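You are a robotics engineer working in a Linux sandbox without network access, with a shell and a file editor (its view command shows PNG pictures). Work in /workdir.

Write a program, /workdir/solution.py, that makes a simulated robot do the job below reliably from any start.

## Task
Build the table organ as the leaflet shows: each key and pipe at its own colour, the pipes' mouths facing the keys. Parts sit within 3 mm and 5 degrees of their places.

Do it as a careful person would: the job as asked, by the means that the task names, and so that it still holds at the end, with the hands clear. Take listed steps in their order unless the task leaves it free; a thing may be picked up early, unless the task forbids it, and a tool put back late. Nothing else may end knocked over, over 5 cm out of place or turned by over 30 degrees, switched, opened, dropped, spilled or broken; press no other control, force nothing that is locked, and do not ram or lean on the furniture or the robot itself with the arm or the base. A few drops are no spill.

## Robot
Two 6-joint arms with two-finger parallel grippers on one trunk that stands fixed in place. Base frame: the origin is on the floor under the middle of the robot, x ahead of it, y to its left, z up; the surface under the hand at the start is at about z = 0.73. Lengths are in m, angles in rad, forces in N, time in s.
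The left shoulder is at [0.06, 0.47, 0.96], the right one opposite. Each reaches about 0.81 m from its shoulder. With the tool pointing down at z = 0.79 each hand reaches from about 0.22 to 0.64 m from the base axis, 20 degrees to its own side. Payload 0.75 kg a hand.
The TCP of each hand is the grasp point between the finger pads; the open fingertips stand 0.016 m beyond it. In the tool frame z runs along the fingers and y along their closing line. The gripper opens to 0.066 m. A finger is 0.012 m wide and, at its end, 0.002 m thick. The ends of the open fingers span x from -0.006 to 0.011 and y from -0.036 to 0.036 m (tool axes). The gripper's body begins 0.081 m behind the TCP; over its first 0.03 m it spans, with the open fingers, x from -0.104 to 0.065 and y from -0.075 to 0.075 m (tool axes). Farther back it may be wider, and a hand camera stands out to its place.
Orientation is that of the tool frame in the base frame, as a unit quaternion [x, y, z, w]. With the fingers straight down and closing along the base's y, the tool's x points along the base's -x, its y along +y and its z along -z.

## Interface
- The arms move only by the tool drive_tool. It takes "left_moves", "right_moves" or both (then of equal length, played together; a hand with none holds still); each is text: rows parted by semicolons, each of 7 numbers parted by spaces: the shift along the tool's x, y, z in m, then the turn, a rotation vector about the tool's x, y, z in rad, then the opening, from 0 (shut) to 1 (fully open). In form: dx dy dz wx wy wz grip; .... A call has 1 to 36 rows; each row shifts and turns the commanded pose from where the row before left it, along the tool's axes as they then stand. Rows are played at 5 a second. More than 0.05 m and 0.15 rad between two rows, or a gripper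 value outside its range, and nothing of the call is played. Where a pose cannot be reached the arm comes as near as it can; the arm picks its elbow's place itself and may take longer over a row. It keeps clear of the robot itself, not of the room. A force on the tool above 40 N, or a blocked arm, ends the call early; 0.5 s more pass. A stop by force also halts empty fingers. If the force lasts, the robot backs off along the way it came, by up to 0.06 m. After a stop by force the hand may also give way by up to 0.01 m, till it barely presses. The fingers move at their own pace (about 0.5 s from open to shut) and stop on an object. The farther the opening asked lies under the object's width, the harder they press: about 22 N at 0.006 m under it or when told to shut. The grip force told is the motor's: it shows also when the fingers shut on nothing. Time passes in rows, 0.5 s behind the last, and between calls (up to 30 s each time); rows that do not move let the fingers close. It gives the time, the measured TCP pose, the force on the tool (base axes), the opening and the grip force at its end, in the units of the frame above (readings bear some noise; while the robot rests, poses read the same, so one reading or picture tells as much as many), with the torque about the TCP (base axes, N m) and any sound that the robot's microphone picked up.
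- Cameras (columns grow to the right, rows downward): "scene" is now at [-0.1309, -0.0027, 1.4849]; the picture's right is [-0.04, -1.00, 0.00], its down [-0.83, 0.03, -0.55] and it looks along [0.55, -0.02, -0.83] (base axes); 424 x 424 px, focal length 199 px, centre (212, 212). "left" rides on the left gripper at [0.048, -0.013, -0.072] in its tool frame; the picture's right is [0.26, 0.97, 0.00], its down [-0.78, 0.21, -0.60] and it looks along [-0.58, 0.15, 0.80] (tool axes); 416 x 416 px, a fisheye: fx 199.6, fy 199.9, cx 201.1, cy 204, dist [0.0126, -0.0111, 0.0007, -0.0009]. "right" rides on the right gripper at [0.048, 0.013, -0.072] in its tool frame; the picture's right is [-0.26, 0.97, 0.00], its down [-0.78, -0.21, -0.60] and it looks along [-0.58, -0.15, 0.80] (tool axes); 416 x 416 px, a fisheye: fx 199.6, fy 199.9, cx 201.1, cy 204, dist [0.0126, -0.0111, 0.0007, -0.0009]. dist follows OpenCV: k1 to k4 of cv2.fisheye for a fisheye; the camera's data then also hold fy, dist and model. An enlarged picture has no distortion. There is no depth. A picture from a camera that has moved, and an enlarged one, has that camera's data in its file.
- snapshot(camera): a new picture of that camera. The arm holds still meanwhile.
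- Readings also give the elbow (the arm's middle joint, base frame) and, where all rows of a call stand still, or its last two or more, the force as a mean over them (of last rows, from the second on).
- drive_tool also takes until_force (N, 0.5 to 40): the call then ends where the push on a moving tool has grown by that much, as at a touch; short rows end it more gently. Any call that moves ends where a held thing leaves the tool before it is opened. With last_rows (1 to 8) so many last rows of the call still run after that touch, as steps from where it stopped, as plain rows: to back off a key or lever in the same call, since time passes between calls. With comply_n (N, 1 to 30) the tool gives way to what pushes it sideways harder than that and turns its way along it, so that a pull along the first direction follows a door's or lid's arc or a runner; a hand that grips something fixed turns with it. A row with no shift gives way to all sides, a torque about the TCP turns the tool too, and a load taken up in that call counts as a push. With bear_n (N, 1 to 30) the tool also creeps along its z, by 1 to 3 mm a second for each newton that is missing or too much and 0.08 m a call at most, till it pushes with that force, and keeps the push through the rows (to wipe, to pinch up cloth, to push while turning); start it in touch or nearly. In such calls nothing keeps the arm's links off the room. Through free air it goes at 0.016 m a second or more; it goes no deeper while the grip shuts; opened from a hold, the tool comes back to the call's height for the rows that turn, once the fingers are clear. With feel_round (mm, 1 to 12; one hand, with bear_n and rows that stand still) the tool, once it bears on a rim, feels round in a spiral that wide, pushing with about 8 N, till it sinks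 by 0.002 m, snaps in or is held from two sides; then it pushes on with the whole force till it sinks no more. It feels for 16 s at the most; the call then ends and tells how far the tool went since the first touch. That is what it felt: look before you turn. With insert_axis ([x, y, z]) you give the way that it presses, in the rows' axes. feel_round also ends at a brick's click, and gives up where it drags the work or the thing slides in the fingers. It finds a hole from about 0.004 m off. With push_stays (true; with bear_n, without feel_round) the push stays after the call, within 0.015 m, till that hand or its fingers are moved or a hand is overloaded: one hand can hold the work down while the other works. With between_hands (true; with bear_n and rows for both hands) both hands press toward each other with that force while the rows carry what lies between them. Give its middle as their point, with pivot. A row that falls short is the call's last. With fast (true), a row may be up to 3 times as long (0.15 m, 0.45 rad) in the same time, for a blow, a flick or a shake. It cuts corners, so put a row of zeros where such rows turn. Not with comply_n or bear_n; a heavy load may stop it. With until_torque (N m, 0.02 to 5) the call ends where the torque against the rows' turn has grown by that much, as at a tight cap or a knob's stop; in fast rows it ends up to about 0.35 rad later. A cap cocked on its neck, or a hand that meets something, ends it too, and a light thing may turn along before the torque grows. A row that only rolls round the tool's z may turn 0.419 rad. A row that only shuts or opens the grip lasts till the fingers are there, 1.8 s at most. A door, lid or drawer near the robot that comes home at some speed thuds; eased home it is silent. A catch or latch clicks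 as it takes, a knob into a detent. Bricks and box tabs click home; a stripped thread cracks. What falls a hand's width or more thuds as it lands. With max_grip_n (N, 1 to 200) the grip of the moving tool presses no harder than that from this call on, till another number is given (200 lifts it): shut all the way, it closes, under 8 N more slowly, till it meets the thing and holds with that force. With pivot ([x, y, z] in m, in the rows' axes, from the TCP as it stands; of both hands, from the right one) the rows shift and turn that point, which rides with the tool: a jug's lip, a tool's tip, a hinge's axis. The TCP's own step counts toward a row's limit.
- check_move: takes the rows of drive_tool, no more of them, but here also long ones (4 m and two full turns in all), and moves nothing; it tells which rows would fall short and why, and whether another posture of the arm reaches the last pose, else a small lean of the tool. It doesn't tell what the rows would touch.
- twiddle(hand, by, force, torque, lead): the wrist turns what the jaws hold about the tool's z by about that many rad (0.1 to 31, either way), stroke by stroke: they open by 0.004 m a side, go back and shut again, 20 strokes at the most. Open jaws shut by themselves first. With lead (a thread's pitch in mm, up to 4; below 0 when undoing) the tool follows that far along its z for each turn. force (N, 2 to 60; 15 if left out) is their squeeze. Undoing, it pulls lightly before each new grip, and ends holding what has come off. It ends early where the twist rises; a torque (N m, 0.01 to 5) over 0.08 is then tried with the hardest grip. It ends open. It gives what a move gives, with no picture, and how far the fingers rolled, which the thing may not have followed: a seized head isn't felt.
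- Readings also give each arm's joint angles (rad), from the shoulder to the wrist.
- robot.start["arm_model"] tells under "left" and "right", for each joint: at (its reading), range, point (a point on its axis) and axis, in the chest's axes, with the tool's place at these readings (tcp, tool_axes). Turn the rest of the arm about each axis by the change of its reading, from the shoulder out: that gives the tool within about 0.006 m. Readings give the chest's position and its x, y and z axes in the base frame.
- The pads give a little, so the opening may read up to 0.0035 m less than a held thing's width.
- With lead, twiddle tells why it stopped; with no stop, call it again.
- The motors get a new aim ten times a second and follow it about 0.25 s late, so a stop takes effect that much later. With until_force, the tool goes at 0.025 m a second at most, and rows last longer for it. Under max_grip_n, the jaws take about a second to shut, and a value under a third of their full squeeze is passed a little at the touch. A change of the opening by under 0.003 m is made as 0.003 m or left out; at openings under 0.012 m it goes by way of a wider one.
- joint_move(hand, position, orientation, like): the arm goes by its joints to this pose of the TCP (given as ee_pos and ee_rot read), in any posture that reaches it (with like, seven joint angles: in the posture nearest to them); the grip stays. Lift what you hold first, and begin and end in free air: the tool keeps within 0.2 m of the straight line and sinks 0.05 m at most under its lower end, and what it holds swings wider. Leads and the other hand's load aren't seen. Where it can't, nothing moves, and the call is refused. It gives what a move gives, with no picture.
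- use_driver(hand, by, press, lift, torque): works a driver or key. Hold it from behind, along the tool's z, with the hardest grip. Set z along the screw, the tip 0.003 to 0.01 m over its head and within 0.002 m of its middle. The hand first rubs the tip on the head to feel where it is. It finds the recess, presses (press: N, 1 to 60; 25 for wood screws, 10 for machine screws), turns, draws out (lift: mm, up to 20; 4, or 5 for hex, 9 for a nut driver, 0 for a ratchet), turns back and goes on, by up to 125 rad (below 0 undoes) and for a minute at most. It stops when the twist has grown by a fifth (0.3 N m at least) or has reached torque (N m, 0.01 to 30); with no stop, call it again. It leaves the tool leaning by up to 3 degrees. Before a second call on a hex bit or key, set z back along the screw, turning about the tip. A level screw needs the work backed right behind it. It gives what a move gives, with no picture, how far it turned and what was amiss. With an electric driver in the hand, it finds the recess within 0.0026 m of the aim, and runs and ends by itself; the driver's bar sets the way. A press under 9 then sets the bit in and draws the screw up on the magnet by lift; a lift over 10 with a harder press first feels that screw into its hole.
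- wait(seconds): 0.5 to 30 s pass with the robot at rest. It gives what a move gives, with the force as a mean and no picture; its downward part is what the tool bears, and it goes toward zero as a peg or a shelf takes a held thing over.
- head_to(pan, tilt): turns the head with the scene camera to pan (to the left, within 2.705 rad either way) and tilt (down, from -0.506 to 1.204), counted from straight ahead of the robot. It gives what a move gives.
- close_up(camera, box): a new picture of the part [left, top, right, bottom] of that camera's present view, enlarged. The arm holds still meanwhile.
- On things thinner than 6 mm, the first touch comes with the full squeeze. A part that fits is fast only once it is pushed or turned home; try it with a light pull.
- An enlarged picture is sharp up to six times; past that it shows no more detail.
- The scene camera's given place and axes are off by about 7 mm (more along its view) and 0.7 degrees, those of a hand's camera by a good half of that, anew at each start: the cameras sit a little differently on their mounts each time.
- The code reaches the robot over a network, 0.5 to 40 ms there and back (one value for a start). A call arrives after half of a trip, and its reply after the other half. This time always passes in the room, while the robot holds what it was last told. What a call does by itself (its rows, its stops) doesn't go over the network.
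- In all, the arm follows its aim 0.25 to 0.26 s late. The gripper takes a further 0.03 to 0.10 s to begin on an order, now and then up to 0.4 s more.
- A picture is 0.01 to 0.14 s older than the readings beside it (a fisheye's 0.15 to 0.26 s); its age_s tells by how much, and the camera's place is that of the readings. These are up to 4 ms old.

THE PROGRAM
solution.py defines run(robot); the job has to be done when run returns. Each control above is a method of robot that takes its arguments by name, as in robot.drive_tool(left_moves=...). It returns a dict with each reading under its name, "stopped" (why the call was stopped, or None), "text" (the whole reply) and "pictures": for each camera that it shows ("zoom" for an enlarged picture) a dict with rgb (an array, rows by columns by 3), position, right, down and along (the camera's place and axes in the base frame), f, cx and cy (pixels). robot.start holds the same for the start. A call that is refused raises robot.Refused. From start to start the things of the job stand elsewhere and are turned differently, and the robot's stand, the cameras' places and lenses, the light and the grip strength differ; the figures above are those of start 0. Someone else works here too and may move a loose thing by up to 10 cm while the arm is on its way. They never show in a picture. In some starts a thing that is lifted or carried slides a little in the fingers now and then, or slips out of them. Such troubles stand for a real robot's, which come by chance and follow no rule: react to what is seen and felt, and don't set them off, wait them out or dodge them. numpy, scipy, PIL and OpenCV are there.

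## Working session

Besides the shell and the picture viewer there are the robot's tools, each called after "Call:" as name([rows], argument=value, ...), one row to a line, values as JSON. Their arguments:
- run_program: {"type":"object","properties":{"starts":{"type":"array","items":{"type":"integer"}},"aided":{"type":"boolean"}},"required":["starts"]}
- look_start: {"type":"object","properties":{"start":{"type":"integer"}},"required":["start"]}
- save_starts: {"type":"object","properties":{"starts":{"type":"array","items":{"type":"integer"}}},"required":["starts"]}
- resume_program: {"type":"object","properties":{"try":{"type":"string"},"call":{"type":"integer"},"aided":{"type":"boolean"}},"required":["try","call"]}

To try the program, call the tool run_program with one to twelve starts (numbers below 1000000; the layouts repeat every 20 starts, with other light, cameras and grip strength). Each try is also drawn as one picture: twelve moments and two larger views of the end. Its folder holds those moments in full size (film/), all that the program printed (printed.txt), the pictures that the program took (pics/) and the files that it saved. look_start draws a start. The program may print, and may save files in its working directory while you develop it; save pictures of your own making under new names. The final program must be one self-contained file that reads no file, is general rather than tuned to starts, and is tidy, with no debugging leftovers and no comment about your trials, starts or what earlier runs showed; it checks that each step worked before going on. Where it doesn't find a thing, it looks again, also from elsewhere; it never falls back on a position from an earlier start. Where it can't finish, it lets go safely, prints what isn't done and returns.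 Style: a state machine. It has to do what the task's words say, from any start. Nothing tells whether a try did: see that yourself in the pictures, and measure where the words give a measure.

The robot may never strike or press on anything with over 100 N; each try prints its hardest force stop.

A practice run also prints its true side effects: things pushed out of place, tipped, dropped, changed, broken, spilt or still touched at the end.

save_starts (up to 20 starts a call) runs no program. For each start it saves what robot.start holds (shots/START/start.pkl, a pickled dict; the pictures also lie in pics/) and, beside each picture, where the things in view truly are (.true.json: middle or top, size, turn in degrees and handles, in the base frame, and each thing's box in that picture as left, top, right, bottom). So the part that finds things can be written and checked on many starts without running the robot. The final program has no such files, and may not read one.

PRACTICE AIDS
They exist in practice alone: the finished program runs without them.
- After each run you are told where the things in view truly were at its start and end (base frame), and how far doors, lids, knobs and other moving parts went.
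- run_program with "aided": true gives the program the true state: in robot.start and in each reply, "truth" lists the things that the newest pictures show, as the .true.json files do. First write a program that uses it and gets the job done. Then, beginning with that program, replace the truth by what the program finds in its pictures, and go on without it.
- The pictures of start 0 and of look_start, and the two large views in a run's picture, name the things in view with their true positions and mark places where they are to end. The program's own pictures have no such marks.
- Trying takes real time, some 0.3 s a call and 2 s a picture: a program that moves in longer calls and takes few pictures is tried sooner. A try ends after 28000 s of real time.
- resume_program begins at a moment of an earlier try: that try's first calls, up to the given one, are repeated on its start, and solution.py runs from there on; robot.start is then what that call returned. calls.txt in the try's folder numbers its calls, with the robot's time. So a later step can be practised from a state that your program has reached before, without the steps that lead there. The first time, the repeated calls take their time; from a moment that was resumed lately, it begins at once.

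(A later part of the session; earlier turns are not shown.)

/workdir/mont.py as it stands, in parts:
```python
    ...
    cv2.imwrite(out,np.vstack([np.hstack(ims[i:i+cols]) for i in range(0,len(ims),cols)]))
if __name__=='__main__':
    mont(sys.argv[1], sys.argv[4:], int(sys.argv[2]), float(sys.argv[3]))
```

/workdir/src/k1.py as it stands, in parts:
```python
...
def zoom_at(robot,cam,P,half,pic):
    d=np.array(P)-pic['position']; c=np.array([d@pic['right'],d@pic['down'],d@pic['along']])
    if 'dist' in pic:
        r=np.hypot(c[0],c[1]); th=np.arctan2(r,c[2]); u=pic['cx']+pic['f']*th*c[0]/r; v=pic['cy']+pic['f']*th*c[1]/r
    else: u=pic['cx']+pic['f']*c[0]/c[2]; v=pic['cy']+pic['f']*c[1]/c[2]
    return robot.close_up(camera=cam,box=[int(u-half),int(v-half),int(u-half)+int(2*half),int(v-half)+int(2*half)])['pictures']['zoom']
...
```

```bash
cd /workdir; mkdir -p parts; cat > parts/10_geometry.py <<'EOF'
# ---------------------------------------------------------------- poses

MM = 0.001
DEG = np.pi / 180
X, Y, Z = np.eye(3)


def Rx(a):
    c, s = np.cos(a), np.sin(a)
    return np.array([[1, 0, 0], [0, c, -s], [0, s, c]])


def Ry(a):
    c, s = np.cos(a), np.sin(a)
    return np.array([[c, 0, s], [0, 1, 0], [-s, 0, c]])


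def Rz(a):
    c, s = np.cos(a), np.sin(a)
    return np.array([[c, -s, 0], [s, c, 0], [0, 0, 1]])


def pose(R=np.eye(3), p=(0, 0, 0)):
    T = np.eye(4)
    T[:3, :3], T[:3, 3] = R, p
    return T


def shift(x=0.0, y=0.0, z=0.0):
    return pose(p=(x, y, z))


def raised(T, height):
    return shift(z=height) @ T


def inv(T):
    return pose(T[:3, :3].T, -T[:3, :3].T @ T[:3, 3])


def apply(T, points):
    return np.asarray(points) @ T[:3, :3].T + T[:3, 3]


def skew(v):
    return np.array([[0, -v[2], v[1]], [v[2], 0, -v[0]], [-v[1], v[0], 0]])


def from_twist(xi):
    """The pose for a shift xi[:3] and a rotation vector xi[3:]."""
    return pose(cv2.Rodrigues(np.asarray(xi[3:], float))[0], xi[:3])


def to_twist(T):
    return np.r_[T[:3, 3], Rotation.from_matrix(T[:3, :3]).as_rotvec()]


def adjoint(T):
    """Maps a small twist in T's own frame to the frame that T is given in."""
    A = np.zeros((6, 6))
    A[:3, :3] = A[3:, 3:] = T[:3, :3]
    A[:3, 3:] = skew(T[:3, 3]) @ T[:3, :3]
    return A


def spread(lengths, angles):
    """A pose covariance from standard deviations in mm and degrees."""
    return np.diag(np.r_[np.broadcast_to(lengths, 3) * MM, np.broadcast_to(angles, 3) * DEG] ** 2)


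def carried(cov, T):
    """A pose covariance, expressed in the frame T instead of its own."""
    A = adjoint(inv(T))
    return A @ cov @ A.T


def yaw_of(T):
    return np.arctan2(T[1, 0], T[0, 0])


def tilt_of(T):
    return np.arccos(np.clip(T[2, 2], -1, 1))


def wrap(a):
    return (a + np.pi) % (2 * np.pi) - np.pi


def flat(x, y, z, yaw):
    return pose(Rz(yaw), (x, y, z))


def levelled(T, z):
    return flat(T[0, 3], T[1, 3], z, yaw_of(T))


def between(A, B, t):
    return A @ from_twist(t * to_twist(inv(A) @ B))


def apart(A, B):
    """Distance and angle between two poses."""
    xi = to_twist(inv(A) @ B)
    return np.linalg.norm(xi[:3]), np.linalg.norm(xi[3:])


class Boxes:
    """A set of oriented boxes: poses of their middles and half sizes."""

    def __init__(self, poses=(), halves=()):
        self.T = np.array(poses, float).reshape(-1, 4, 4)
        self.half = np.array(halves, float).reshape(-1, 3)

    @staticmethod
    def of(*corners):
        lo, hi = np.array(corners, float).transpose(1, 0, 2)
        return Boxes([pose(p=c) for c in (lo + hi) / 2], np.abs(hi - lo) / 2)

    def __add__(self, other):
        return Boxes(np.concatenate([self.T, other.T]), np.concatenate([self.half, other.half]))

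    def moved(self, T):
        return Boxes(T @ self.T, self.half)

    def grown(self, margin):
        return Boxes(self.T, self.half + margin)

    def local(self, points):
        return (points[None] - self.T[:, None, :3, 3]) @ self.T[:, :3, :3]

    def near(self, centre, radius):
        gap = np.maximum(np.abs(self.local(centre[None])[:, 0]) - self.half, 0)
        keep = np.linalg.norm(gap, axis=1) < radius
        return Boxes(self.T[keep], self.half[keep])

    def clearance(self, points, limit=0.05):
        """The least distance from the points to the boxes (negative inside), up to limit."""
        lo, hi = points.min(0), points.max(0)
        close = self.near((lo + hi) / 2, np.linalg.norm(hi - lo) / 2 + limit)
        if not len(close.T):
            return limit
        d = np.abs(close.local(points)) - close.half[:, None]
        deepest = d.max(2).min()
        if deepest <= 0 or deepest > limit:
            return min(deepest, limit)
        return min(limit, np.sqrt((np.maximum(d, 0) ** 2).sum(2).min()))

    def hide(self, points):
        """Which points the boxes hide from the origin."""
        if not len(self.T):
            return np.zeros(len(points), bool)
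        eye = self.local(np.zeros((1, 3)))
        ray = self.local(points) - eye
        ray[np.abs(ray) < 1e-9] = 1e-9
        a, b = (-self.half[:, None] - eye) / ray, (self.half[:, None] - eye) / ray
        enter, leave = np.minimum(a, b).max(2), np.maximum(a, b).min(2)
        return ((enter < leave) & (enter < 1) & (leave > 0)).any(0)

    def surface(self, step):
        """Points on the boxes' faces."""
        out = []
        for T, half in zip(self.T, self.half):
            ticks = [np.linspace(-1, 1, int(np.ceil(2 * h / step)) + 1) for h in half]
            grid = np.stack(np.meshgrid(*ticks), -1).reshape(-1, 3)
            out.append(apply(T, grid[np.abs(grid).max(1) > 0.999] * half))
        return np.vstack(out)
EOF
cat > parts/30_vision.py <<'EOF'
# ---------------------------------------------------------------- seeing

def tone(rgb):
    """Two log colour ratios and the log brightness of white-balanced colours."""
    r, g, b = np.moveaxis(np.log(np.asarray(rgb, np.float32) + 0.03), -1, 0)
    return np.stack([r - g, b - (r + g) / 2, (r + g + b) / 3], -1)


PAINT_TONE = tone(np.array([p[0] for p in PAINTS.values()]) / 100)
PAINT_RANGE = np.array([p[1] for p in PAINTS.values()], np.float32)


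def likeness(tones, paint):
    """How well tones agree with a paint (0 to 1); shade is forgiven more than glare."""
    d, width = tones - PAINT_TONE[paint], PAINT_RANGE[paint]
    bright = d[..., 2] / np.where(d[..., 2] < 0, width[..., 2], width[..., 3])
    return np.exp(-0.5 * ((d[..., 0] / width[..., 0]) ** 2 + (d[..., 1] / width[..., 1]) ** 2 + bright ** 2))


def white_of(rgb):
    """The colour of the lit table and walls in a picture, or None if too little of them shows."""
    p = rgb[::4, ::4].reshape(-1, 3).astype(float)
    top = p.max(1)
    p = p[(top - p.min(1) < 0.25 * top) & (top > 105)]
    if len(p) < 250:
        return None
    lo, hi = np.percentile(p.sum(1), [55, 90])
    return np.median(p[(p.sum(1) >= lo) & (p.sum(1) <= hi)], 0)


class View:
    """A white-balanced picture with its lens, and the camera's pose as it was read."""

    def __init__(self, picture, usual_white=None):
        rgb = np.asarray(picture["rgb"])
        self.white = next(w for w in (white_of(rgb), usual_white, np.full(3, 200.0)) if w is not None)
        self.image = cv2.GaussianBlur((rgb / self.white).astype(np.float32), (0, 0), 0.6)
        self.tones = tone(self.image)
        self.focal = np.array([picture["f"], picture.get("fy", picture["f"])], float)
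        self.centre = np.array([picture["cx"], picture["cy"]], float) - PIXEL_ORIGIN
        self.dist = picture.get("dist")
        axes = np.array([picture["right"], picture["down"], picture["along"]]).T
        self.read = pose(Rotation.from_matrix(axes).as_matrix(), picture["position"])
        self.T = self.read

    def project(self, c):
        if self.dist is None:
            return self.centre + self.focal * c[..., :2] / np.maximum(c[..., 2:], 1e-4)
        r = np.hypot(c[..., 0], c[..., 1]) + 1e-12
        t = np.minimum(np.arctan2(r, c[..., 2]), 1.7)
        t2, k = t * t, self.dist
        scale = t * (1 + t2 * (k[0] + t2 * (k[1] + t2 * (k[2] + t2 * k[3])))) / r
        return self.centre + self.focal * c[..., :2] * scale[..., None]

    def covers(self, uv, border=4):
        h, w = self.image.shape[:2]
        ok = (uv[..., 0] > border) & (uv[..., 0] < w - border) & (uv[..., 1] > border) & (uv[..., 1] < h - border)
        if self.dist is not None:
            ok &= np.linalg.norm((uv - self.centre) / self.focal, axis=-1) < FISHEYE_RIM
        return ok

    def sample(self, layer, uv):
        """Interpolated values of a layer at pixels uv (rows by columns by 2)."""
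        return cv2.remap(layer, np.ascontiguousarray(uv, np.float32), None, cv2.INTER_LINEAR,
                         borderMode=cv2.BORDER_REPLICATE)


class Outline:
    """The edge points of a shape that a camera sees when the shape is at T in its frame."""

    def __init__(self, view, shape, T, cover, spacing=3.0):
        eye = inv(T)[:3, 3] - shape.points
        eye /= np.linalg.norm(eye, axis=1, keepdims=True)
        facing = np.einsum("nsk,nk->ns", shape.normals, eye)
        c = apply(T, shape.points)
        uv = view.project(c)
        along = view.project(c + 1e-4 * shape.tangents @ T[:3, :3].T) - uv
        pixels = np.linalg.norm(along, axis=1) / 1e-4 * EDGE_STEP
        every = np.maximum(1, np.round(spacing / np.maximum(pixels, 1e-3)))
        keep = (facing.max(1) > 0.15) & view.covers(uv) & (shape.ranks % every == 0) & (c[:, 2] > 0.01)
        keep = np.flatnonzero(keep)
        outside = shape.points[keep] + 0.4 * MM * (shape.normals[keep].sum(1) + eye[keep])
        keep = keep[~(shape.boxes.moved(T) + cover).hide(apply(T, outside))]
        main = (facing[keep, 1] > facing[keep, 0]).astype(int)
        self.index = keep
        self.points, self.uv = shape.points[keep], uv[keep]
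        self.inner = shape.paints[keep, main]
        self.outer = np.where(facing[keep, 1 - main] > 0.08, shape.paints[keep, 1 - main], -1)
        self.grazing = np.abs(facing[keep, 1 - main] - 0.07) < 0.06
        normal = along[keep, ::-1] * [1, -1]
        normal /= np.linalg.norm(normal, axis=1, keepdims=True) + 1e-12
        into = view.project(c[keep] + 1e-4 * shape.inward[keep, main] @ T[:3, :3].T) - self.uv
        self.normal = normal * -np.sign((normal * into).sum(1))[:, None]

    def agreement(self, inner, outer):
        """How much the tones on the two sides (points along the last axis but one) look like the edge."""
        known = self.outer >= 0
        step = inner - outer
        size = (step ** 2).sum(-1)
        expected = PAINT_TONE[self.inner] - PAINT_TONE[self.outer]
        right_way = ~known | (self.inner == self.outer) | ((step * expected).sum(-1) > 0)
        beyond = np.where(known, likeness(outer, self.outer), 1 - 0.7 * likeness(outer, self.inner))
        return np.sqrt(likeness(inner, self.inner) * beyond) * right_way * size / (size + 0.02)


class Fit:
    """A shape's pose in a camera's frame, with the information and support that the picture gives."""

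    def __init__(self, T, info, found, seen):
        self.T, self.info, self.found, self.seen = T, info, found, seen
        self.share = found / max(seen, 1)


def search(view, shape, T, cov, cover, rng):
    """The pose within the spread cov around T whose edges agree best with the picture's colours."""
    root = np.linalg.cholesky(cov + 1e-14 * np.eye(6))
    best, scale = np.zeros((1, 6)), 1.25
    for count, reach in ((1500, 4.0), (500, 3.0), (400, 2.5), (300, 2.0), (200, 2.0)):
        line = Outline(view, shape, T @ from_twist(root @ best[0]), cover, spacing=6.0)
        if len(line.points) < 8:
            break
        trials = best[rng.integers(len(best), size=count)] + scale * rng.standard_normal((count, 6))
        trials[:len(best)] = best
        xi = trials @ root.T
        turns = T[:3, :3] @ Rotation.from_rotvec(xi[:, 3:]).as_matrix()
        uv = view.project(line.points @ turns.transpose(0, 2, 1) + apply(T, xi[:, :3])[:, None])
        inner, outer = (view.sample(view.tones, uv + s * reach * line.normal) for s in (-1, 1))
        useful = line.inner != line.outer
        score = (line.agreement(inner, outer) * view.covers(uv, 0)) @ useful / max(useful.sum(), 1)
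        best = trials[np.argsort(0.002 * (trials ** 2).sum(1) - score)[:12]]
        scale *= 0.42
    return T @ from_twist(root @ best[0])


def edge_offsets(view, line, reach):
    """For each outline point: how far along its normal the picture's edge is, and how sure that is."""
    steps = np.arange(-np.ceil(reach) - 2.5, np.ceil(reach) + 2.51, 0.5)
    uv = line.uv + steps[:, None, None] * line.normal
    side = line.normal[:, ::-1] * [1, -1]
    profile = sum(view.sample(view.image, uv + s * side) for s in (-1, 0, 1)) / 3
    tones = tone(profile)
    slope = np.linalg.norm(profile[6:-2] - profile[2:-6], axis=-1)
    before, here, after = slope[:-2], slope[1:-1], slope[2:]
    peak = (here >= before) & (here > after) & (here > 0.02)
    offset = steps[5:-5, None] + 0.25 * (before - after) / np.minimum(before - 2 * here + after, -1e-9)
    quality = line.agreement(tones[1:-9], tones[9:-1]) * peak
    pick = (quality * np.exp(-np.minimum(offset / reach, 9) ** 2)).argmax(0)
    n = np.arange(len(pick))
    shaded = (likeness(tones[len(steps) // 2 - 4], BLACK) > 0.4) & (line.inner != BLACK) & (line.inner != HOLE)
    return offset[pick, n], quality[pick, n], shaded


def edge_jacobian(view, line, T):
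    """How far each outline point moves along its normal for a small twist of the shape."""
    c = apply(T, line.points)
    uv = view.project(c)
    pull = np.stack([((view.project(c + 1e-6 * a) - uv) * line.normal).sum(1) for a in T[:3, :3].T], 1) / 1e-6
    return np.hstack([pull, np.cross(line.points, pull)])


def refine(view, shape, T, prior, cov, cover, reaches=(4.0, 2.5, 1.5, 1.2)):
    """Draws a shape's outline onto the picture's edges, held to the pose prior by the spread cov."""
    stiffness = np.linalg.inv(cov + 1e-14 * np.eye(6))
    fit = Fit(T, np.zeros((6, 6)), 0, 0)
    for reach in reaches:
        line = Outline(view, shape, T, cover)
        if len(line.points) < 8:
            break
        offset, quality, shaded = edge_offsets(view, line, reach)
        J = edge_jacobian(view, line, T)
        weight = np.clip(2 * quality - 0.2, 0, 1) * np.where(line.grazing, 0.2, 1) / EDGE_NOISE ** 2
        offset = np.where(weight > 0, offset, 0)
        away, xi = to_twist(inv(prior) @ T), np.zeros(6)
        for width in np.geomspace(reach, max(0.3 * reach, 0.45), 5):
            w = weight / (1 + ((offset - J @ xi) / width) ** 2) ** 2
            info = J.T @ (J * w[:, None])
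            xi = np.linalg.solve(info + stiffness, J.T @ (w * offset) - stiffness @ away)
        T = T @ from_twist(xi)
        counts = (line.inner != line.outer) & ~shaded
        agree = (quality > 0.2) & (np.abs(offset - J @ xi) < 1.0)
        fit = Fit(T, info, int((agree & counts).sum()), int(counts.sum()))
    return fit


def locate(view, shape, T, cov, cover=Boxes()):
    """Finds a shape that is expected at T (camera frame) within the spread cov."""
    fits = [refine(view, shape, T, T, cov, cover)]
    rng = np.random.default_rng(0)
    for _ in range(3):
        if max(f.share for f in fits) > 0.85:
            break
        fits.append(refine(view, shape, search(view, shape, T, cov, cover, rng), T, cov, cover))
    return max(fits, key=lambda f: f.found * f.share)
EOF
cat > parts/20_parts.py <<'EOF'
# ---------------------------------------------------------------- the parts

PIXEL_ORIGIN = 0.5
FISHEYE_RIM = 1.02
EDGE_STEP = 1.0 * MM
EDGE_NOISE = 0.6

# Colour in percent of the table's white; its range in the two colour ratios, in shade and in glare.
VIVID = (0.13, 0.18, 0.55, 0.25)
PAINTS = {
    "red": ((85, 29, 27), VIVID), "orange": ((103, 57, 24), VIVID), "yellow": ((99, 86, 26), VIVID),
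    "green": ((38, 74, 34), VIVID), "teal": ((22, 66, 68), (0.2, 0.16, 0.55, 0.25)),
    "blue": ((26, 43, 83), VIVID), "purple": ((55, 34, 75), VIVID), "pink": ((100, 62, 80), VIVID),
    "ivory": ((108, 106, 102), (0.06, 0.08, 0.25, 0.25)),
    "teak": ((66, 42, 30), (0.14, 0.18, 0.45, 0.3)),
    "pine": ((90, 76, 50), (0.09, 0.15, 0.5, 0.3)),
    "black": ((22, 22, 23), (0.1, 0.12, 1.0, 0.5)),
    "hole": ((22, 16, 12), (0.6, 0.7, 1.5, 0.6)),
}
PAINT = {name: i for i, name in enumerate(PAINTS)}
BLACK, HOLE = PAINT["black"], PAINT["hole"]
COLOURS = list(PAINTS)[:8]


class Shape:
    """A part's solid boxes and its edges, each with the two faces that meet in it. Built in mm."""

    def __init__(self):
        self.rows, self.boxes = [], Boxes()

    def edge(self, a, b, faces):
        """faces: for each side its normal, its direction away from the edge, and its paint."""
        a, b = np.array(a) * MM, np.array(b) * MM
        length = np.linalg.norm(b - a)
        for rank, s in enumerate(np.arange(1.2 * MM, length - 1.1 * MM, EDGE_STEP)):
            self.rows.append((a + (b - a) * s / length, (b - a) / length, rank, faces))

    def solid(self, lo, hi):
        self.boxes += Boxes.of((np.array(lo) * MM, np.array(hi) * MM))

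    def block(self, lo, hi, paint, omit=(), **face_paints):
        """A box with its edges; omit names faces (as "+z") whose edges don't show."""
        self.solid(lo, hi)
        ends = np.array([lo, hi], float)
        for k in range(3):
            i, j = (k + 1) % 3, (k + 2) % 3
            for si, sj in ((0, 0), (0, 1), (1, 0), (1, 1)):
                names = ["-+"[si] + "xyz"[i], "-+"[sj] + "xyz"[j]]
                if set(names) & set(omit):
                    continue
                a, b = ends.copy()
                a[i] = b[i] = ends[si, i]
                a[j] = b[j] = ends[sj, j]
                ni, nj = np.eye(3)[i] * (2 * si - 1), np.eye(3)[j] * (2 * sj - 1)
                paints = [face_paints.get(FACE_NAMES[n], paint) for n in names]
                self.edge(a, b, ((ni, -nj, paints[0]), (nj, -ni, paints[1])))

    def seam(self, a, b, normal, toward, paint, other):
        """The border between two paints on one face; paint lies toward the given direction."""
        self.edge(a, b, ((normal, toward, paint), (normal, -toward, other)))

    def patch(self, centre, u, v, paint, ground):
        """A rectangle with the half sides u and v on a face whose normal is u x v."""
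        centre, u, v = np.array([centre, u, v], float)
        normal = np.cross(u, v) / np.linalg.norm(np.cross(u, v))
        for out, side in ((u, v), (-u, v), (v, u), (-v, u)):
            self.seam(centre + out - side, centre + out + side, normal, -out / np.linalg.norm(out), paint, ground)

    def ring(self, centre, diameter, paint, ground, through=False):
        """A round hole in an upper face. What shows through an open one is unknown."""
        count = max(12, int(np.pi * diameter * MM / EDGE_STEP))
        for rank in range(count):
            out = Rz(2 * np.pi * rank / count) @ X
            inside = (-Z, -out, paint) if through else (Z, -out, paint)
            point = (np.array(centre) + out * diameter / 2) * MM
            self.rows.append((point, np.cross(Z, out), rank, ((Z, out, ground), inside)))

    def done(self):
        self.points, self.tangents, self.ranks = (np.array([r[k] for r in self.rows]) for k in range(3))
        self.normals, self.inward = (np.array([[f[k] for f in r[3]] for r in self.rows]) for k in range(2))
        self.paints = np.array([[PAINT[f[2]] for f in r[3]] for r in self.rows])
        return self


FACE_NAMES = {"-x": "left", "+x": "right", "-y": "front", "+y": "back", "-z": "under", "+z": "top"}
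EOF
cat > lib.py <<'EOF'
import numpy as np, cv2, pickle, json, glob, time, sys
from scipy.spatial.transform import Rotation
for _f in sorted(glob.glob('/workdir/parts/*.py')):
    if '00_' not in _f: exec(compile(open(_f).read(),_f,'exec'))
np.set_printoptions(suppress=True,linewidth=200)
J6=[0,1,3,4,5,6]
def loadpic(p):
    d=json.load(open(p[:-4]+'.json')); d['rgb']=cv2.imread(p)[...,::-1].copy(); return d
def save(n,im): cv2.imwrite(n,np.ascontiguousarray(im[...,::-1]))
def rgb8(v,g=1.0): return (255*np.clip(v.image*0.8,0,1)**g).astype(np.uint8)
def grid(ims,cols,h=424,names=None):
    ims=[np.ascontiguousarray(cv2.resize(i,(int(round(i.shape[1]*h/i.shape[0])),h),interpolation=cv2.INTER_AREA if i.shape[0]>h else cv2.INTER_CUBIC)) for i in ims]
    w=max(i.shape[1] for i in ims); ims=[np.pad(i,((0,0),(0,w-i.shape[1]),(0,0))) for i in ims]
    for i,n in zip(ims,names or []): cv2.putText(i,str(n),(3,14),0,0.45,(255,255,0),1)
    while len(ims)%cols: ims.append(np.zeros_like(ims[0]))
    return np.vstack([np.hstack(ims[i:i+cols]) for i in range(0,len(ims),cols)])
def rectify(v,M,xr,yr,res,z=0,g=1.0):
    Xg,Yg=np.meshgrid(np.arange(xr[0],xr[1],res),np.arange(yr[1],yr[0],-res))
    uv=v.project(apply(M,np.stack([Xg,Yg,np.full_like(Xg,z)],-1))).astype(np.float32)
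    return cv2.remap(rgb8(v,g),uv[...,0],uv[...,1],cv2.INTER_CUBIC)
def ruled(im,xr,yr,res,step=10):
    im=np.ascontiguousarray(im); o=im.copy()
    for x in range(int(np.ceil(xr[0]*1e3/step))*step,int(xr[1]*1e3),step):
        u=int(round((x/1e3-xr[0])/res)); cv2.line(o,(u,0),(u,im.shape[0]),(0,255,255))
        if x%(2*step)==0: cv2.putText(im,str(x),(u-10,12),0,0.38,(0,0,255)); cv2.putText(o,str(x),(u-10,12),0,0.38,(0,0,255))
    for y in range(int(np.ceil(yr[0]*1e3/step))*step,int(yr[1]*1e3),step):
        u=int(round((yr[1]-y/1e3)/res)); cv2.line(o,(0,u),(im.shape[1],u),(0,255,255))
        if y%(2*step)==0: cv2.putText(im,str(y),(2,u+3),0,0.38,(0,0,255)); cv2.putText(o,str(y),(2,u+3),0,0.38,(0,0,255))
    return (im*0.8+o*0.2).astype(np.uint8)
def rr(v,M,xr,yr,res,step=10,g=1.0):
    xr=np.array(xr)*MM; yr=np.array(yr)*MM; return ruled(rectify(v,M,xr,yr,res*MM,0,g),xr,yr,res*MM,step)
def readT(r,h): return pose(Rotation.from_quat(r[h+'_ee_rot']).as_matrix(),r[h+'_ee_pos'])
def overlay(v,items,s=2,im=None):
    if im is None: im=cv2.resize(rgb8(v,0.8),None,fx=s,fy=s,interpolation=cv2.INTER_CUBIC)
    for it in items:
        shape,T=it[:2]; cover=it[2] if len(it)>2 else Boxes()
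        line=Outline(v,shape,T,cover)
        if len(line.points)<2: continue
        off,q,sh=edge_offsets(v,line,1.2)
        for u,o,qq,h in zip(line.uv,off,q,sh):
            col=(0,255,0) if (qq>0.2 and abs(o)<1) else (0,128,255) if h else (255,0,255)
            cv2.circle(im,tuple(np.round(((u+0.5)*s-0.5)*4).astype(int)),4,col,-1,cv2.LINE_AA,2)
    return im
def truthposes(t): return {x['name']:flat(*x['centre'],x['yaw']*DEG) for x in t}
EOF
cat > t2.py <<'EOF'
exec(open('lib.py').read())
def chest(hy=57,hd=11,sx=158,sw=13,sl=33,sy=-7,sy2=57,pitch=36,L=175,W=85):
    s=Shape(); s.block((-L,-W,-30),(L,W,0),'teak',omit=('-z',))
    for i in range(8): s.ring(((i-3.5)*pitch,hy,0),hd,'hole','teak')
    for x in (-sx,sx):
        for y in (sy,sy2): s.patch((x,y,0),X*sw/2,Y*sl/2,'hole','teak')
    return s.done()
if __name__=='__main__':
  S=chest(); log=pickle.load(open('runs/007_start2/log.pkl','rb')); C=flat(0.482,0.022,0.80,-92*DEG)
  ims=[];out=[]
  for tag,r,p in log:
    if tag not in('left','right','head chest'): continue
    v=View(p); T=inv(v.read)@C; t=time.time()
    f=locate(v,S,T,carried(spread(8,3.0 if r else 0.7),T)); cam=C@inv(f.T); e=to_twist(inv(v.read)@cam)
    print(tag,f.found,f.seen,'%.2f'%f.share,((cam[:3,3]-v.read[:3,3])*1e3).round(1),(v.read[:3,:3]@e[3:]/DEG).round(2),'%.2fs'%(time.time()-t))
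    out.append((tag,r,p,f.T,f.share,f.info))
    ims.append(overlay(v,[(S,f.T)]))
  pickle.dump(out,open('tmp/fits7.pkl','wb'))
  save('tmp/a.png',grid([ims[i] for i in (0,1,2,3,17,25)],3,500))
EOF
python3 t2.py
```

```text
head chest 367 370 0.99 [ 6.   1.  -3.3] [ 0.52 -0.14  0.34] 0.13s
right 186 219 0.85 [9.5 1.  2.2] [-0.36  1.7  -1.27] 0.27s
right 245 290 0.84 [10.7 -0.7  4. ] [-0.14  3.24 -1.71] 0.24s
right 239 263 0.91 [ 9.1  3.2 -3.9] [ 0.11  1.39 -1.5 ] 0.01s
right 152 209 0.73 [12.7 -3.9  0.7] [-0.9   1.51 -1.37] 0.26s
right 219 263 0.83 [12.7  0.3  0.4] [-0.15  2.96 -1.93] 0.24s
right 313 360 0.87 [15.3 -0.1  1. ] [-0.19  2.13 -1.25] 0.11s
right 181 266 0.68 [17.1  0.4  1.4] [-0.72  1.26 -1.98] 0.31s
right 148 174 0.85 [13.4 -8.3  1.3] [-0.74  0.91 -1.71] 0.09s
right 311 385 0.81 [11.1 -3.1 -2.9] [-0.93  1.07 -1.08] 0.35s
right 200 220 0.91 [15.2 -5.7  0.2] [-0.75  0.95 -2.59] 0.09s
right 283 296 0.96 [15.   0.3  3.9] [ 0.27  2.54 -0.95] 0.08s
right 255 284 0.90 [11.8  2.7 -0.3] [ 0.97  2.52 -0.93] 0.01s
right 289 322 0.90 [14.7  5.7  4.2] [ 0.89  2.75 -0.33] 0.09s
right 231 252 0.92 [10.6  6.   2.1] [ 0.63  2.61 -1.86] 0.01s
right 172 228 0.75 [10.1 -1.3 -3.3] [ 0.47  1.05 -0.9 ] 0.28s
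right 126 135 0.93 [ 4.5  0.9 -1.4] [-0.6   1.37 -1.37] 0.01s
right 308 385 0.80 [10.8 -6.9 -8.4] [-0.17  1.29 -3.45] 0.32s
right 357 402 0.89 [ 7.7 -1.9 -3.1] [ 1.81  0.28 -1.72] 0.01s
right 249 339 0.73 [ 8.5 -4.3 -9.8] [-1.32  0.83 -1.81] 0.29s
right 329 368 0.89 [ 6.9 -3.6 -3.1] [ 1.77  0.49 -1.34] 0.01s
right 267 283 0.94 [ 9.2 -4.1 -7.8] [-0.25  0.53 -2.22] 0.11s
right 338 417 0.81 [  3.8  -7.  -10.8] [-0.72  2.42 -1.65] 0.33s
left 271 278 0.97 [12.2 -3.2  2.8] [ 4.34 -1.44 -2.73] 0.08s
left 115 145 0.79 [ 2.2 -5.2 -3.6] [ 2.84 -1.23 -4.24] 0.19s
left 191 231 0.83 [ 9.8 -0.8 -0.5] [ 3.58 -1.6  -3.13] 0.30s
left 243 251 0.97 [11.4  1.3 -1.4] [ 4.68 -0.65 -3.41] 0.07s
left 241 266 0.91 [ 8.7 -4.  -0.5] [ 3.46 -0.89 -2.91] 0.12s
left 283 362 0.78 [ 6.9  4.2 -5.3] [ 3.3  -1.75 -2.9 ] 0.31s
left 337 378 0.89 [ 8.8 -6.3  1.4] [ 3.64 -0.45 -3.39] 0.11s
left 126 157 0.80 [ 7.5  0.5 -2.3] [ 3.87 -0.83 -3.86] 0.22s
left 185 250 0.74 [ 6.8 -1.1 -1.1] [ 3.1  -0.88 -2.5 ] 0.29s
left 279 324 0.86 [ 7.1 -3.4 -3. ] [ 3.84 -1.67 -3.55] 0.09s
left 225 277 0.81 [10.5 -3.4  0.3] [ 3.27 -0.73 -2.39] 0.23s
left 268 328 0.82 [ 7.4  1.2 -5.7] [ 4.1  -1.16 -3.73] 0.26s
left 164 177 0.93 [ 7.6  2.4 -0.8] [ 2.76 -0.84 -2.35] 0.09s
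left 198 200 0.99 [14.6 -2.2  5.9] [ 4.14 -1.17 -1.98] 0.07s
left 124 177 0.70 [ 4.  -5.6 -2.2] [ 3.03 -1.27 -4.71] 0.22s
left 315 373 0.84 [ 8.3 -0.5 -2.3] [ 3.15 -1.3  -3.07] 0.31s
left 336 415 0.81 [ 0.6 -4.  -7.6] [ 4.51 -0.98 -3.05] 0.32s
left 374 426 0.88 [ 4.9 -6.5 -1.6] [ 4.09 -1.62 -2.54] 0.11s
left 271 357 0.76 [ 3.1 -4.7 -0.9] [ 4.15 -2.42 -2.38] 0.32s
left 244 277 0.88 [ 5.3 -8.8 -2.5] [ 4.12 -3.09 -2.21] 0.11s
left 341 409 0.83 [ 3.  -9.5 -5.8] [ 2.28 -4.14 -2.42] 0.36s
left 367 413 0.89 [ 1.5 -4.1 -4.6] [ 4.38 -1.99 -3.05] 0.12s
```

View /workdir/tmp/a.png

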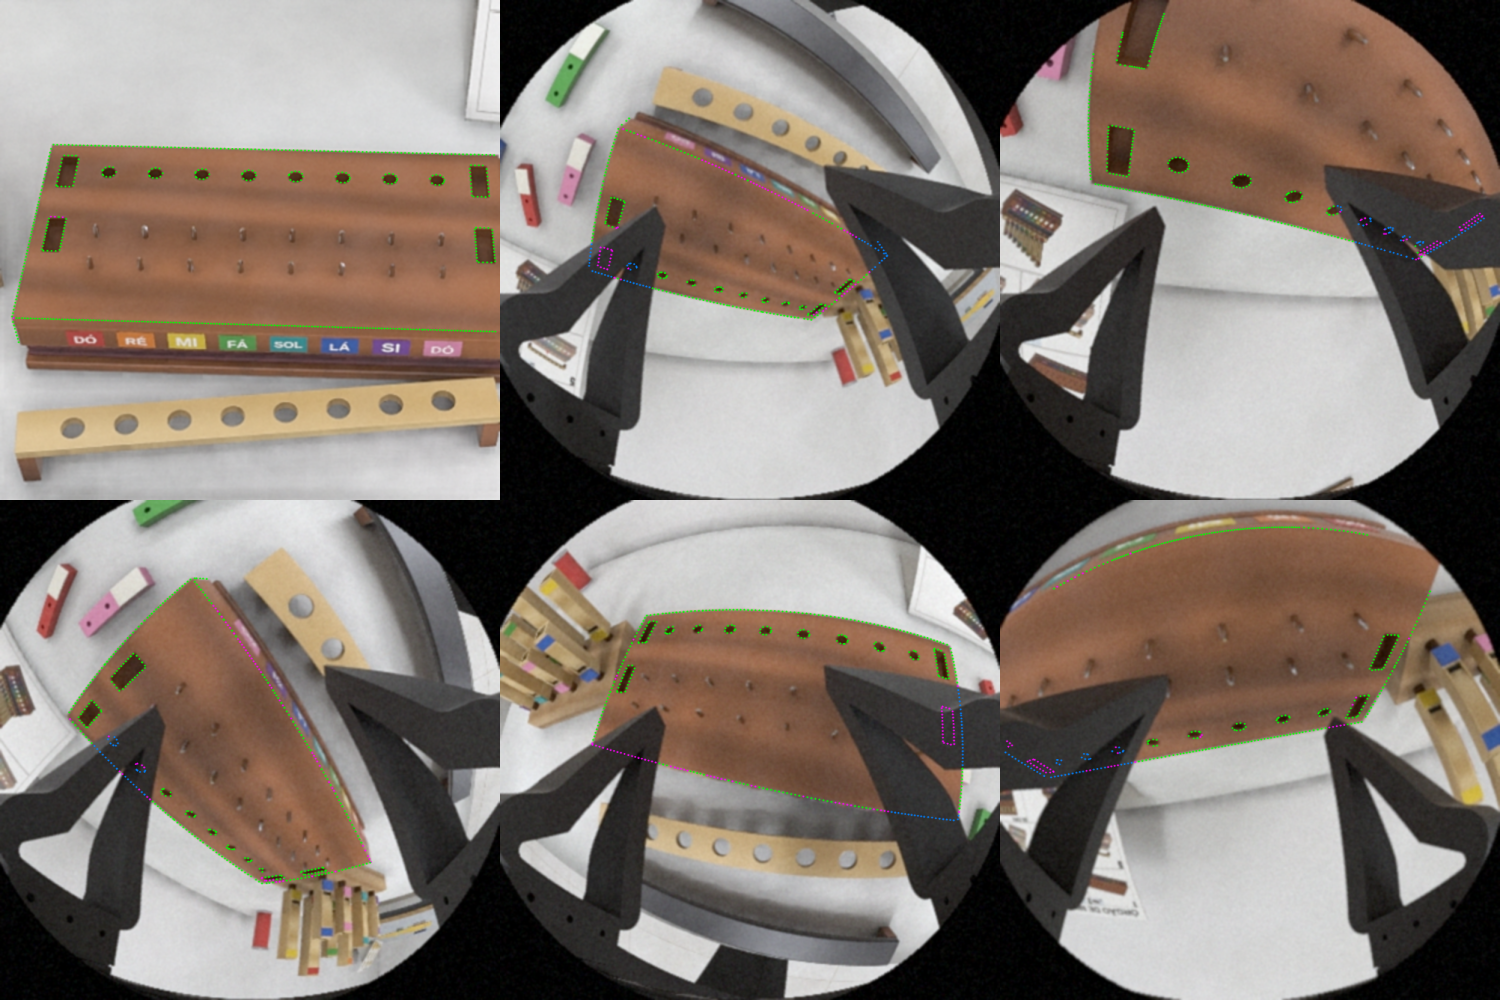

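```bash
cd /workdir && ls && ls parts src runs && cat parts/10_geometry.py
```

```text
lib.py
mont.py
parts
pics
runs
shots
solution.py
src
start0
t1.py
t2.py
tmp
parts:
10_geometry.py
20_parts.py
30_vision.py

runs:
002_start1
003_start0
004_start0
005_start1
006_start2
007_start2
008_start0
008_start1
008_start10
008_start14
008_start18
008_start3
008_start8
008_start9
009_start2

src:
k0.py
k1.py
v0.py
# ---------------------------------------------------------------- poses

MM = 0.001
DEG = np.pi / 180
X, Y, Z = np.eye(3)


def Rx(a):
    c, s = np.cos(a), np.sin(a)
    return np.array([[1, 0, 0], [0, c, -s], [0, s, c]])


def Ry(a):
    c, s = np.cos(a), np.sin(a)
    return np.array([[c, 0, s], [0, 1, 0], [-s, 0, c]])


def Rz(a):
    c, s = np.cos(a), np.sin(a)
    return np.array([[c, -s, 0], [s, c, 0], [0, 0, 1]])


def pose(R=np.eye(3), p=(0, 0, 0)):
    T = np.eye(4)
    T[:3, :3], T[:3, 3] = R, p
    return T


def shift(x=0.0, y=0.0, z=0.0):
    return pose(p=(x, y, z))


def raised(T, height):
    return shift(z=height) @ T


def inv(T):
    return pose(T[:3, :3].T, -T[:3, :3].T @ T[:3, 3])


def apply(T, points):
    return np.asarray(points) @ T[:3, :3].T + T[:3, 3]


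def skew(v):
    return np.array([[0, -v[2], v[1]], [v[2], 0, -v[0]], [-v[1], v[0], 0]])


def from_twist(xi):
    """The pose for a shift xi[:3] and a rotation vector xi[3:]."""
    return pose(cv2.Rodrigues(np.asarray(xi[3:], float))[0], xi[:3])


def to_twist(T):
    return np.r_[T[:3, 3], Rotation.from_matrix(T[:3, :3]).as_rotvec()]


def adjoint(T):
    """Maps a small twist in T's own frame to the frame that T is given in."""
    A = np.zeros((6, 6))
    A[:3, :3] = A[3:, 3:] = T[:3, :3]
    A[:3, 3:] = skew(T[:3, 3]) @ T[:3, :3]
    return A


def spread(lengths, angles):
    """A pose covariance from standard deviations in mm and degrees."""
    return np.diag(np.r_[np.broadcast_to(lengths, 3) * MM, np.broadcast_to(angles, 3) * DEG] ** 2)


def carried(cov, T):
    """A pose covariance, expressed in the frame T instead of its own."""
    A = adjoint(inv(T))
    return A @ cov @ A.T


def yaw_of(T):
    return np.arctan2(T[1, 0], T[0, 0])


def tilt_of(T):
    return np.arccos(np.clip(T[2, 2], -1, 1))


def wrap(a):
    return (a + np.pi) % (2 * np.pi) - np.pi


def flat(x, y, z, yaw):
    return pose(Rz(yaw), (x, y, z))


def levelled(T, z):
    return flat(T[0, 3], T[1, 3], z, yaw_of(T))


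def between(A, B, t):
    return A @ from_twist(t * to_twist(inv(A) @ B))


def apart(A, B):
    """Distance and angle between two poses."""
    xi = to_twist(inv(A) @ B)
    return np.linalg.norm(xi[:3]), np.linalg.norm(xi[3:])


class Boxes:
    """A set of oriented boxes: poses of their middles and half sizes."""

    def __init__(self, poses=(), halves=()):
        self.T = np.array(poses, float).reshape(-1, 4, 4)
        self.half = np.array(halves, float).reshape(-1, 3)

    @staticmethod
    def of(*corners):
        lo, hi = np.array(corners, float).transpose(1, 0, 2)
        return Boxes([pose(p=c) for c in (lo + hi) / 2], np.abs(hi - lo) / 2)

    def __add__(self, other):
        return Boxes(np.concatenate([self.T, other.T]), np.concatenate([self.half, other.half]))

    def moved(self, T):
        return Boxes(T @ self.T, self.half)

    def grown(self, margin):
        return Boxes(self.T, self.half + margin)

    def local(self, points):
        return (points[None] - self.T[:, None, :3, 3]) @ self.T[:, :3, :3]

    def near(self, centre, radius):
        gap = np.maximum(np.abs(self.local(centre[None])[:, 0]) - self.half, 0)
        keep = np.linalg.norm(gap, axis=1) < radius
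        return Boxes(self.T[keep], self.half[keep])

    def clearance(self, points, limit=0.05):
        """The least distance from the points to the boxes (negative inside), up to limit."""
        lo, hi = points.min(0), points.max(0)
        close = self.near((lo + hi) / 2, np.linalg.norm(hi - lo) / 2 + limit)
        if not len(close.T):
            return limit
        d = np.abs(close.local(points)) - close.half[:, None]
        deepest = d.max(2).min()
        if deepest <= 0 or deepest > limit:
            return min(deepest, limit)
        return min(limit, np.sqrt((np.maximum(d, 0) ** 2).sum(2).min()))

    def hide(self, points):
        """Which points the boxes hide from the origin."""
        if not len(self.T):
            return np.zeros(len(points), bool)
        eye = self.local(np.zeros((1, 3)))
        ray = self.local(points) - eye
        ray[np.abs(ray) < 1e-9] = 1e-9
        a, b = (-self.half[:, None] - eye) / ray, (self.half[:, None] - eye) / ray
        enter, leave = np.minimum(a, b).max(2), np.maximum(a, b).min(2)
        return ((enter < leave) & (enter < 1) & (leave > 0)).any(0)

    def surface(self, step):
        """Points on the boxes' faces."""
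        out = []
        for T, half in zip(self.T, self.half):
            ticks = [np.linspace(-1, 1, int(np.ceil(2 * h / step)) + 1) for h in half]
            grid = np.stack(np.meshgrid(*ticks), -1).reshape(-1, 3)
            out.append(apply(T, grid[np.abs(grid).max(1) > 0.999] * half))
        return np.vstack(out)
```

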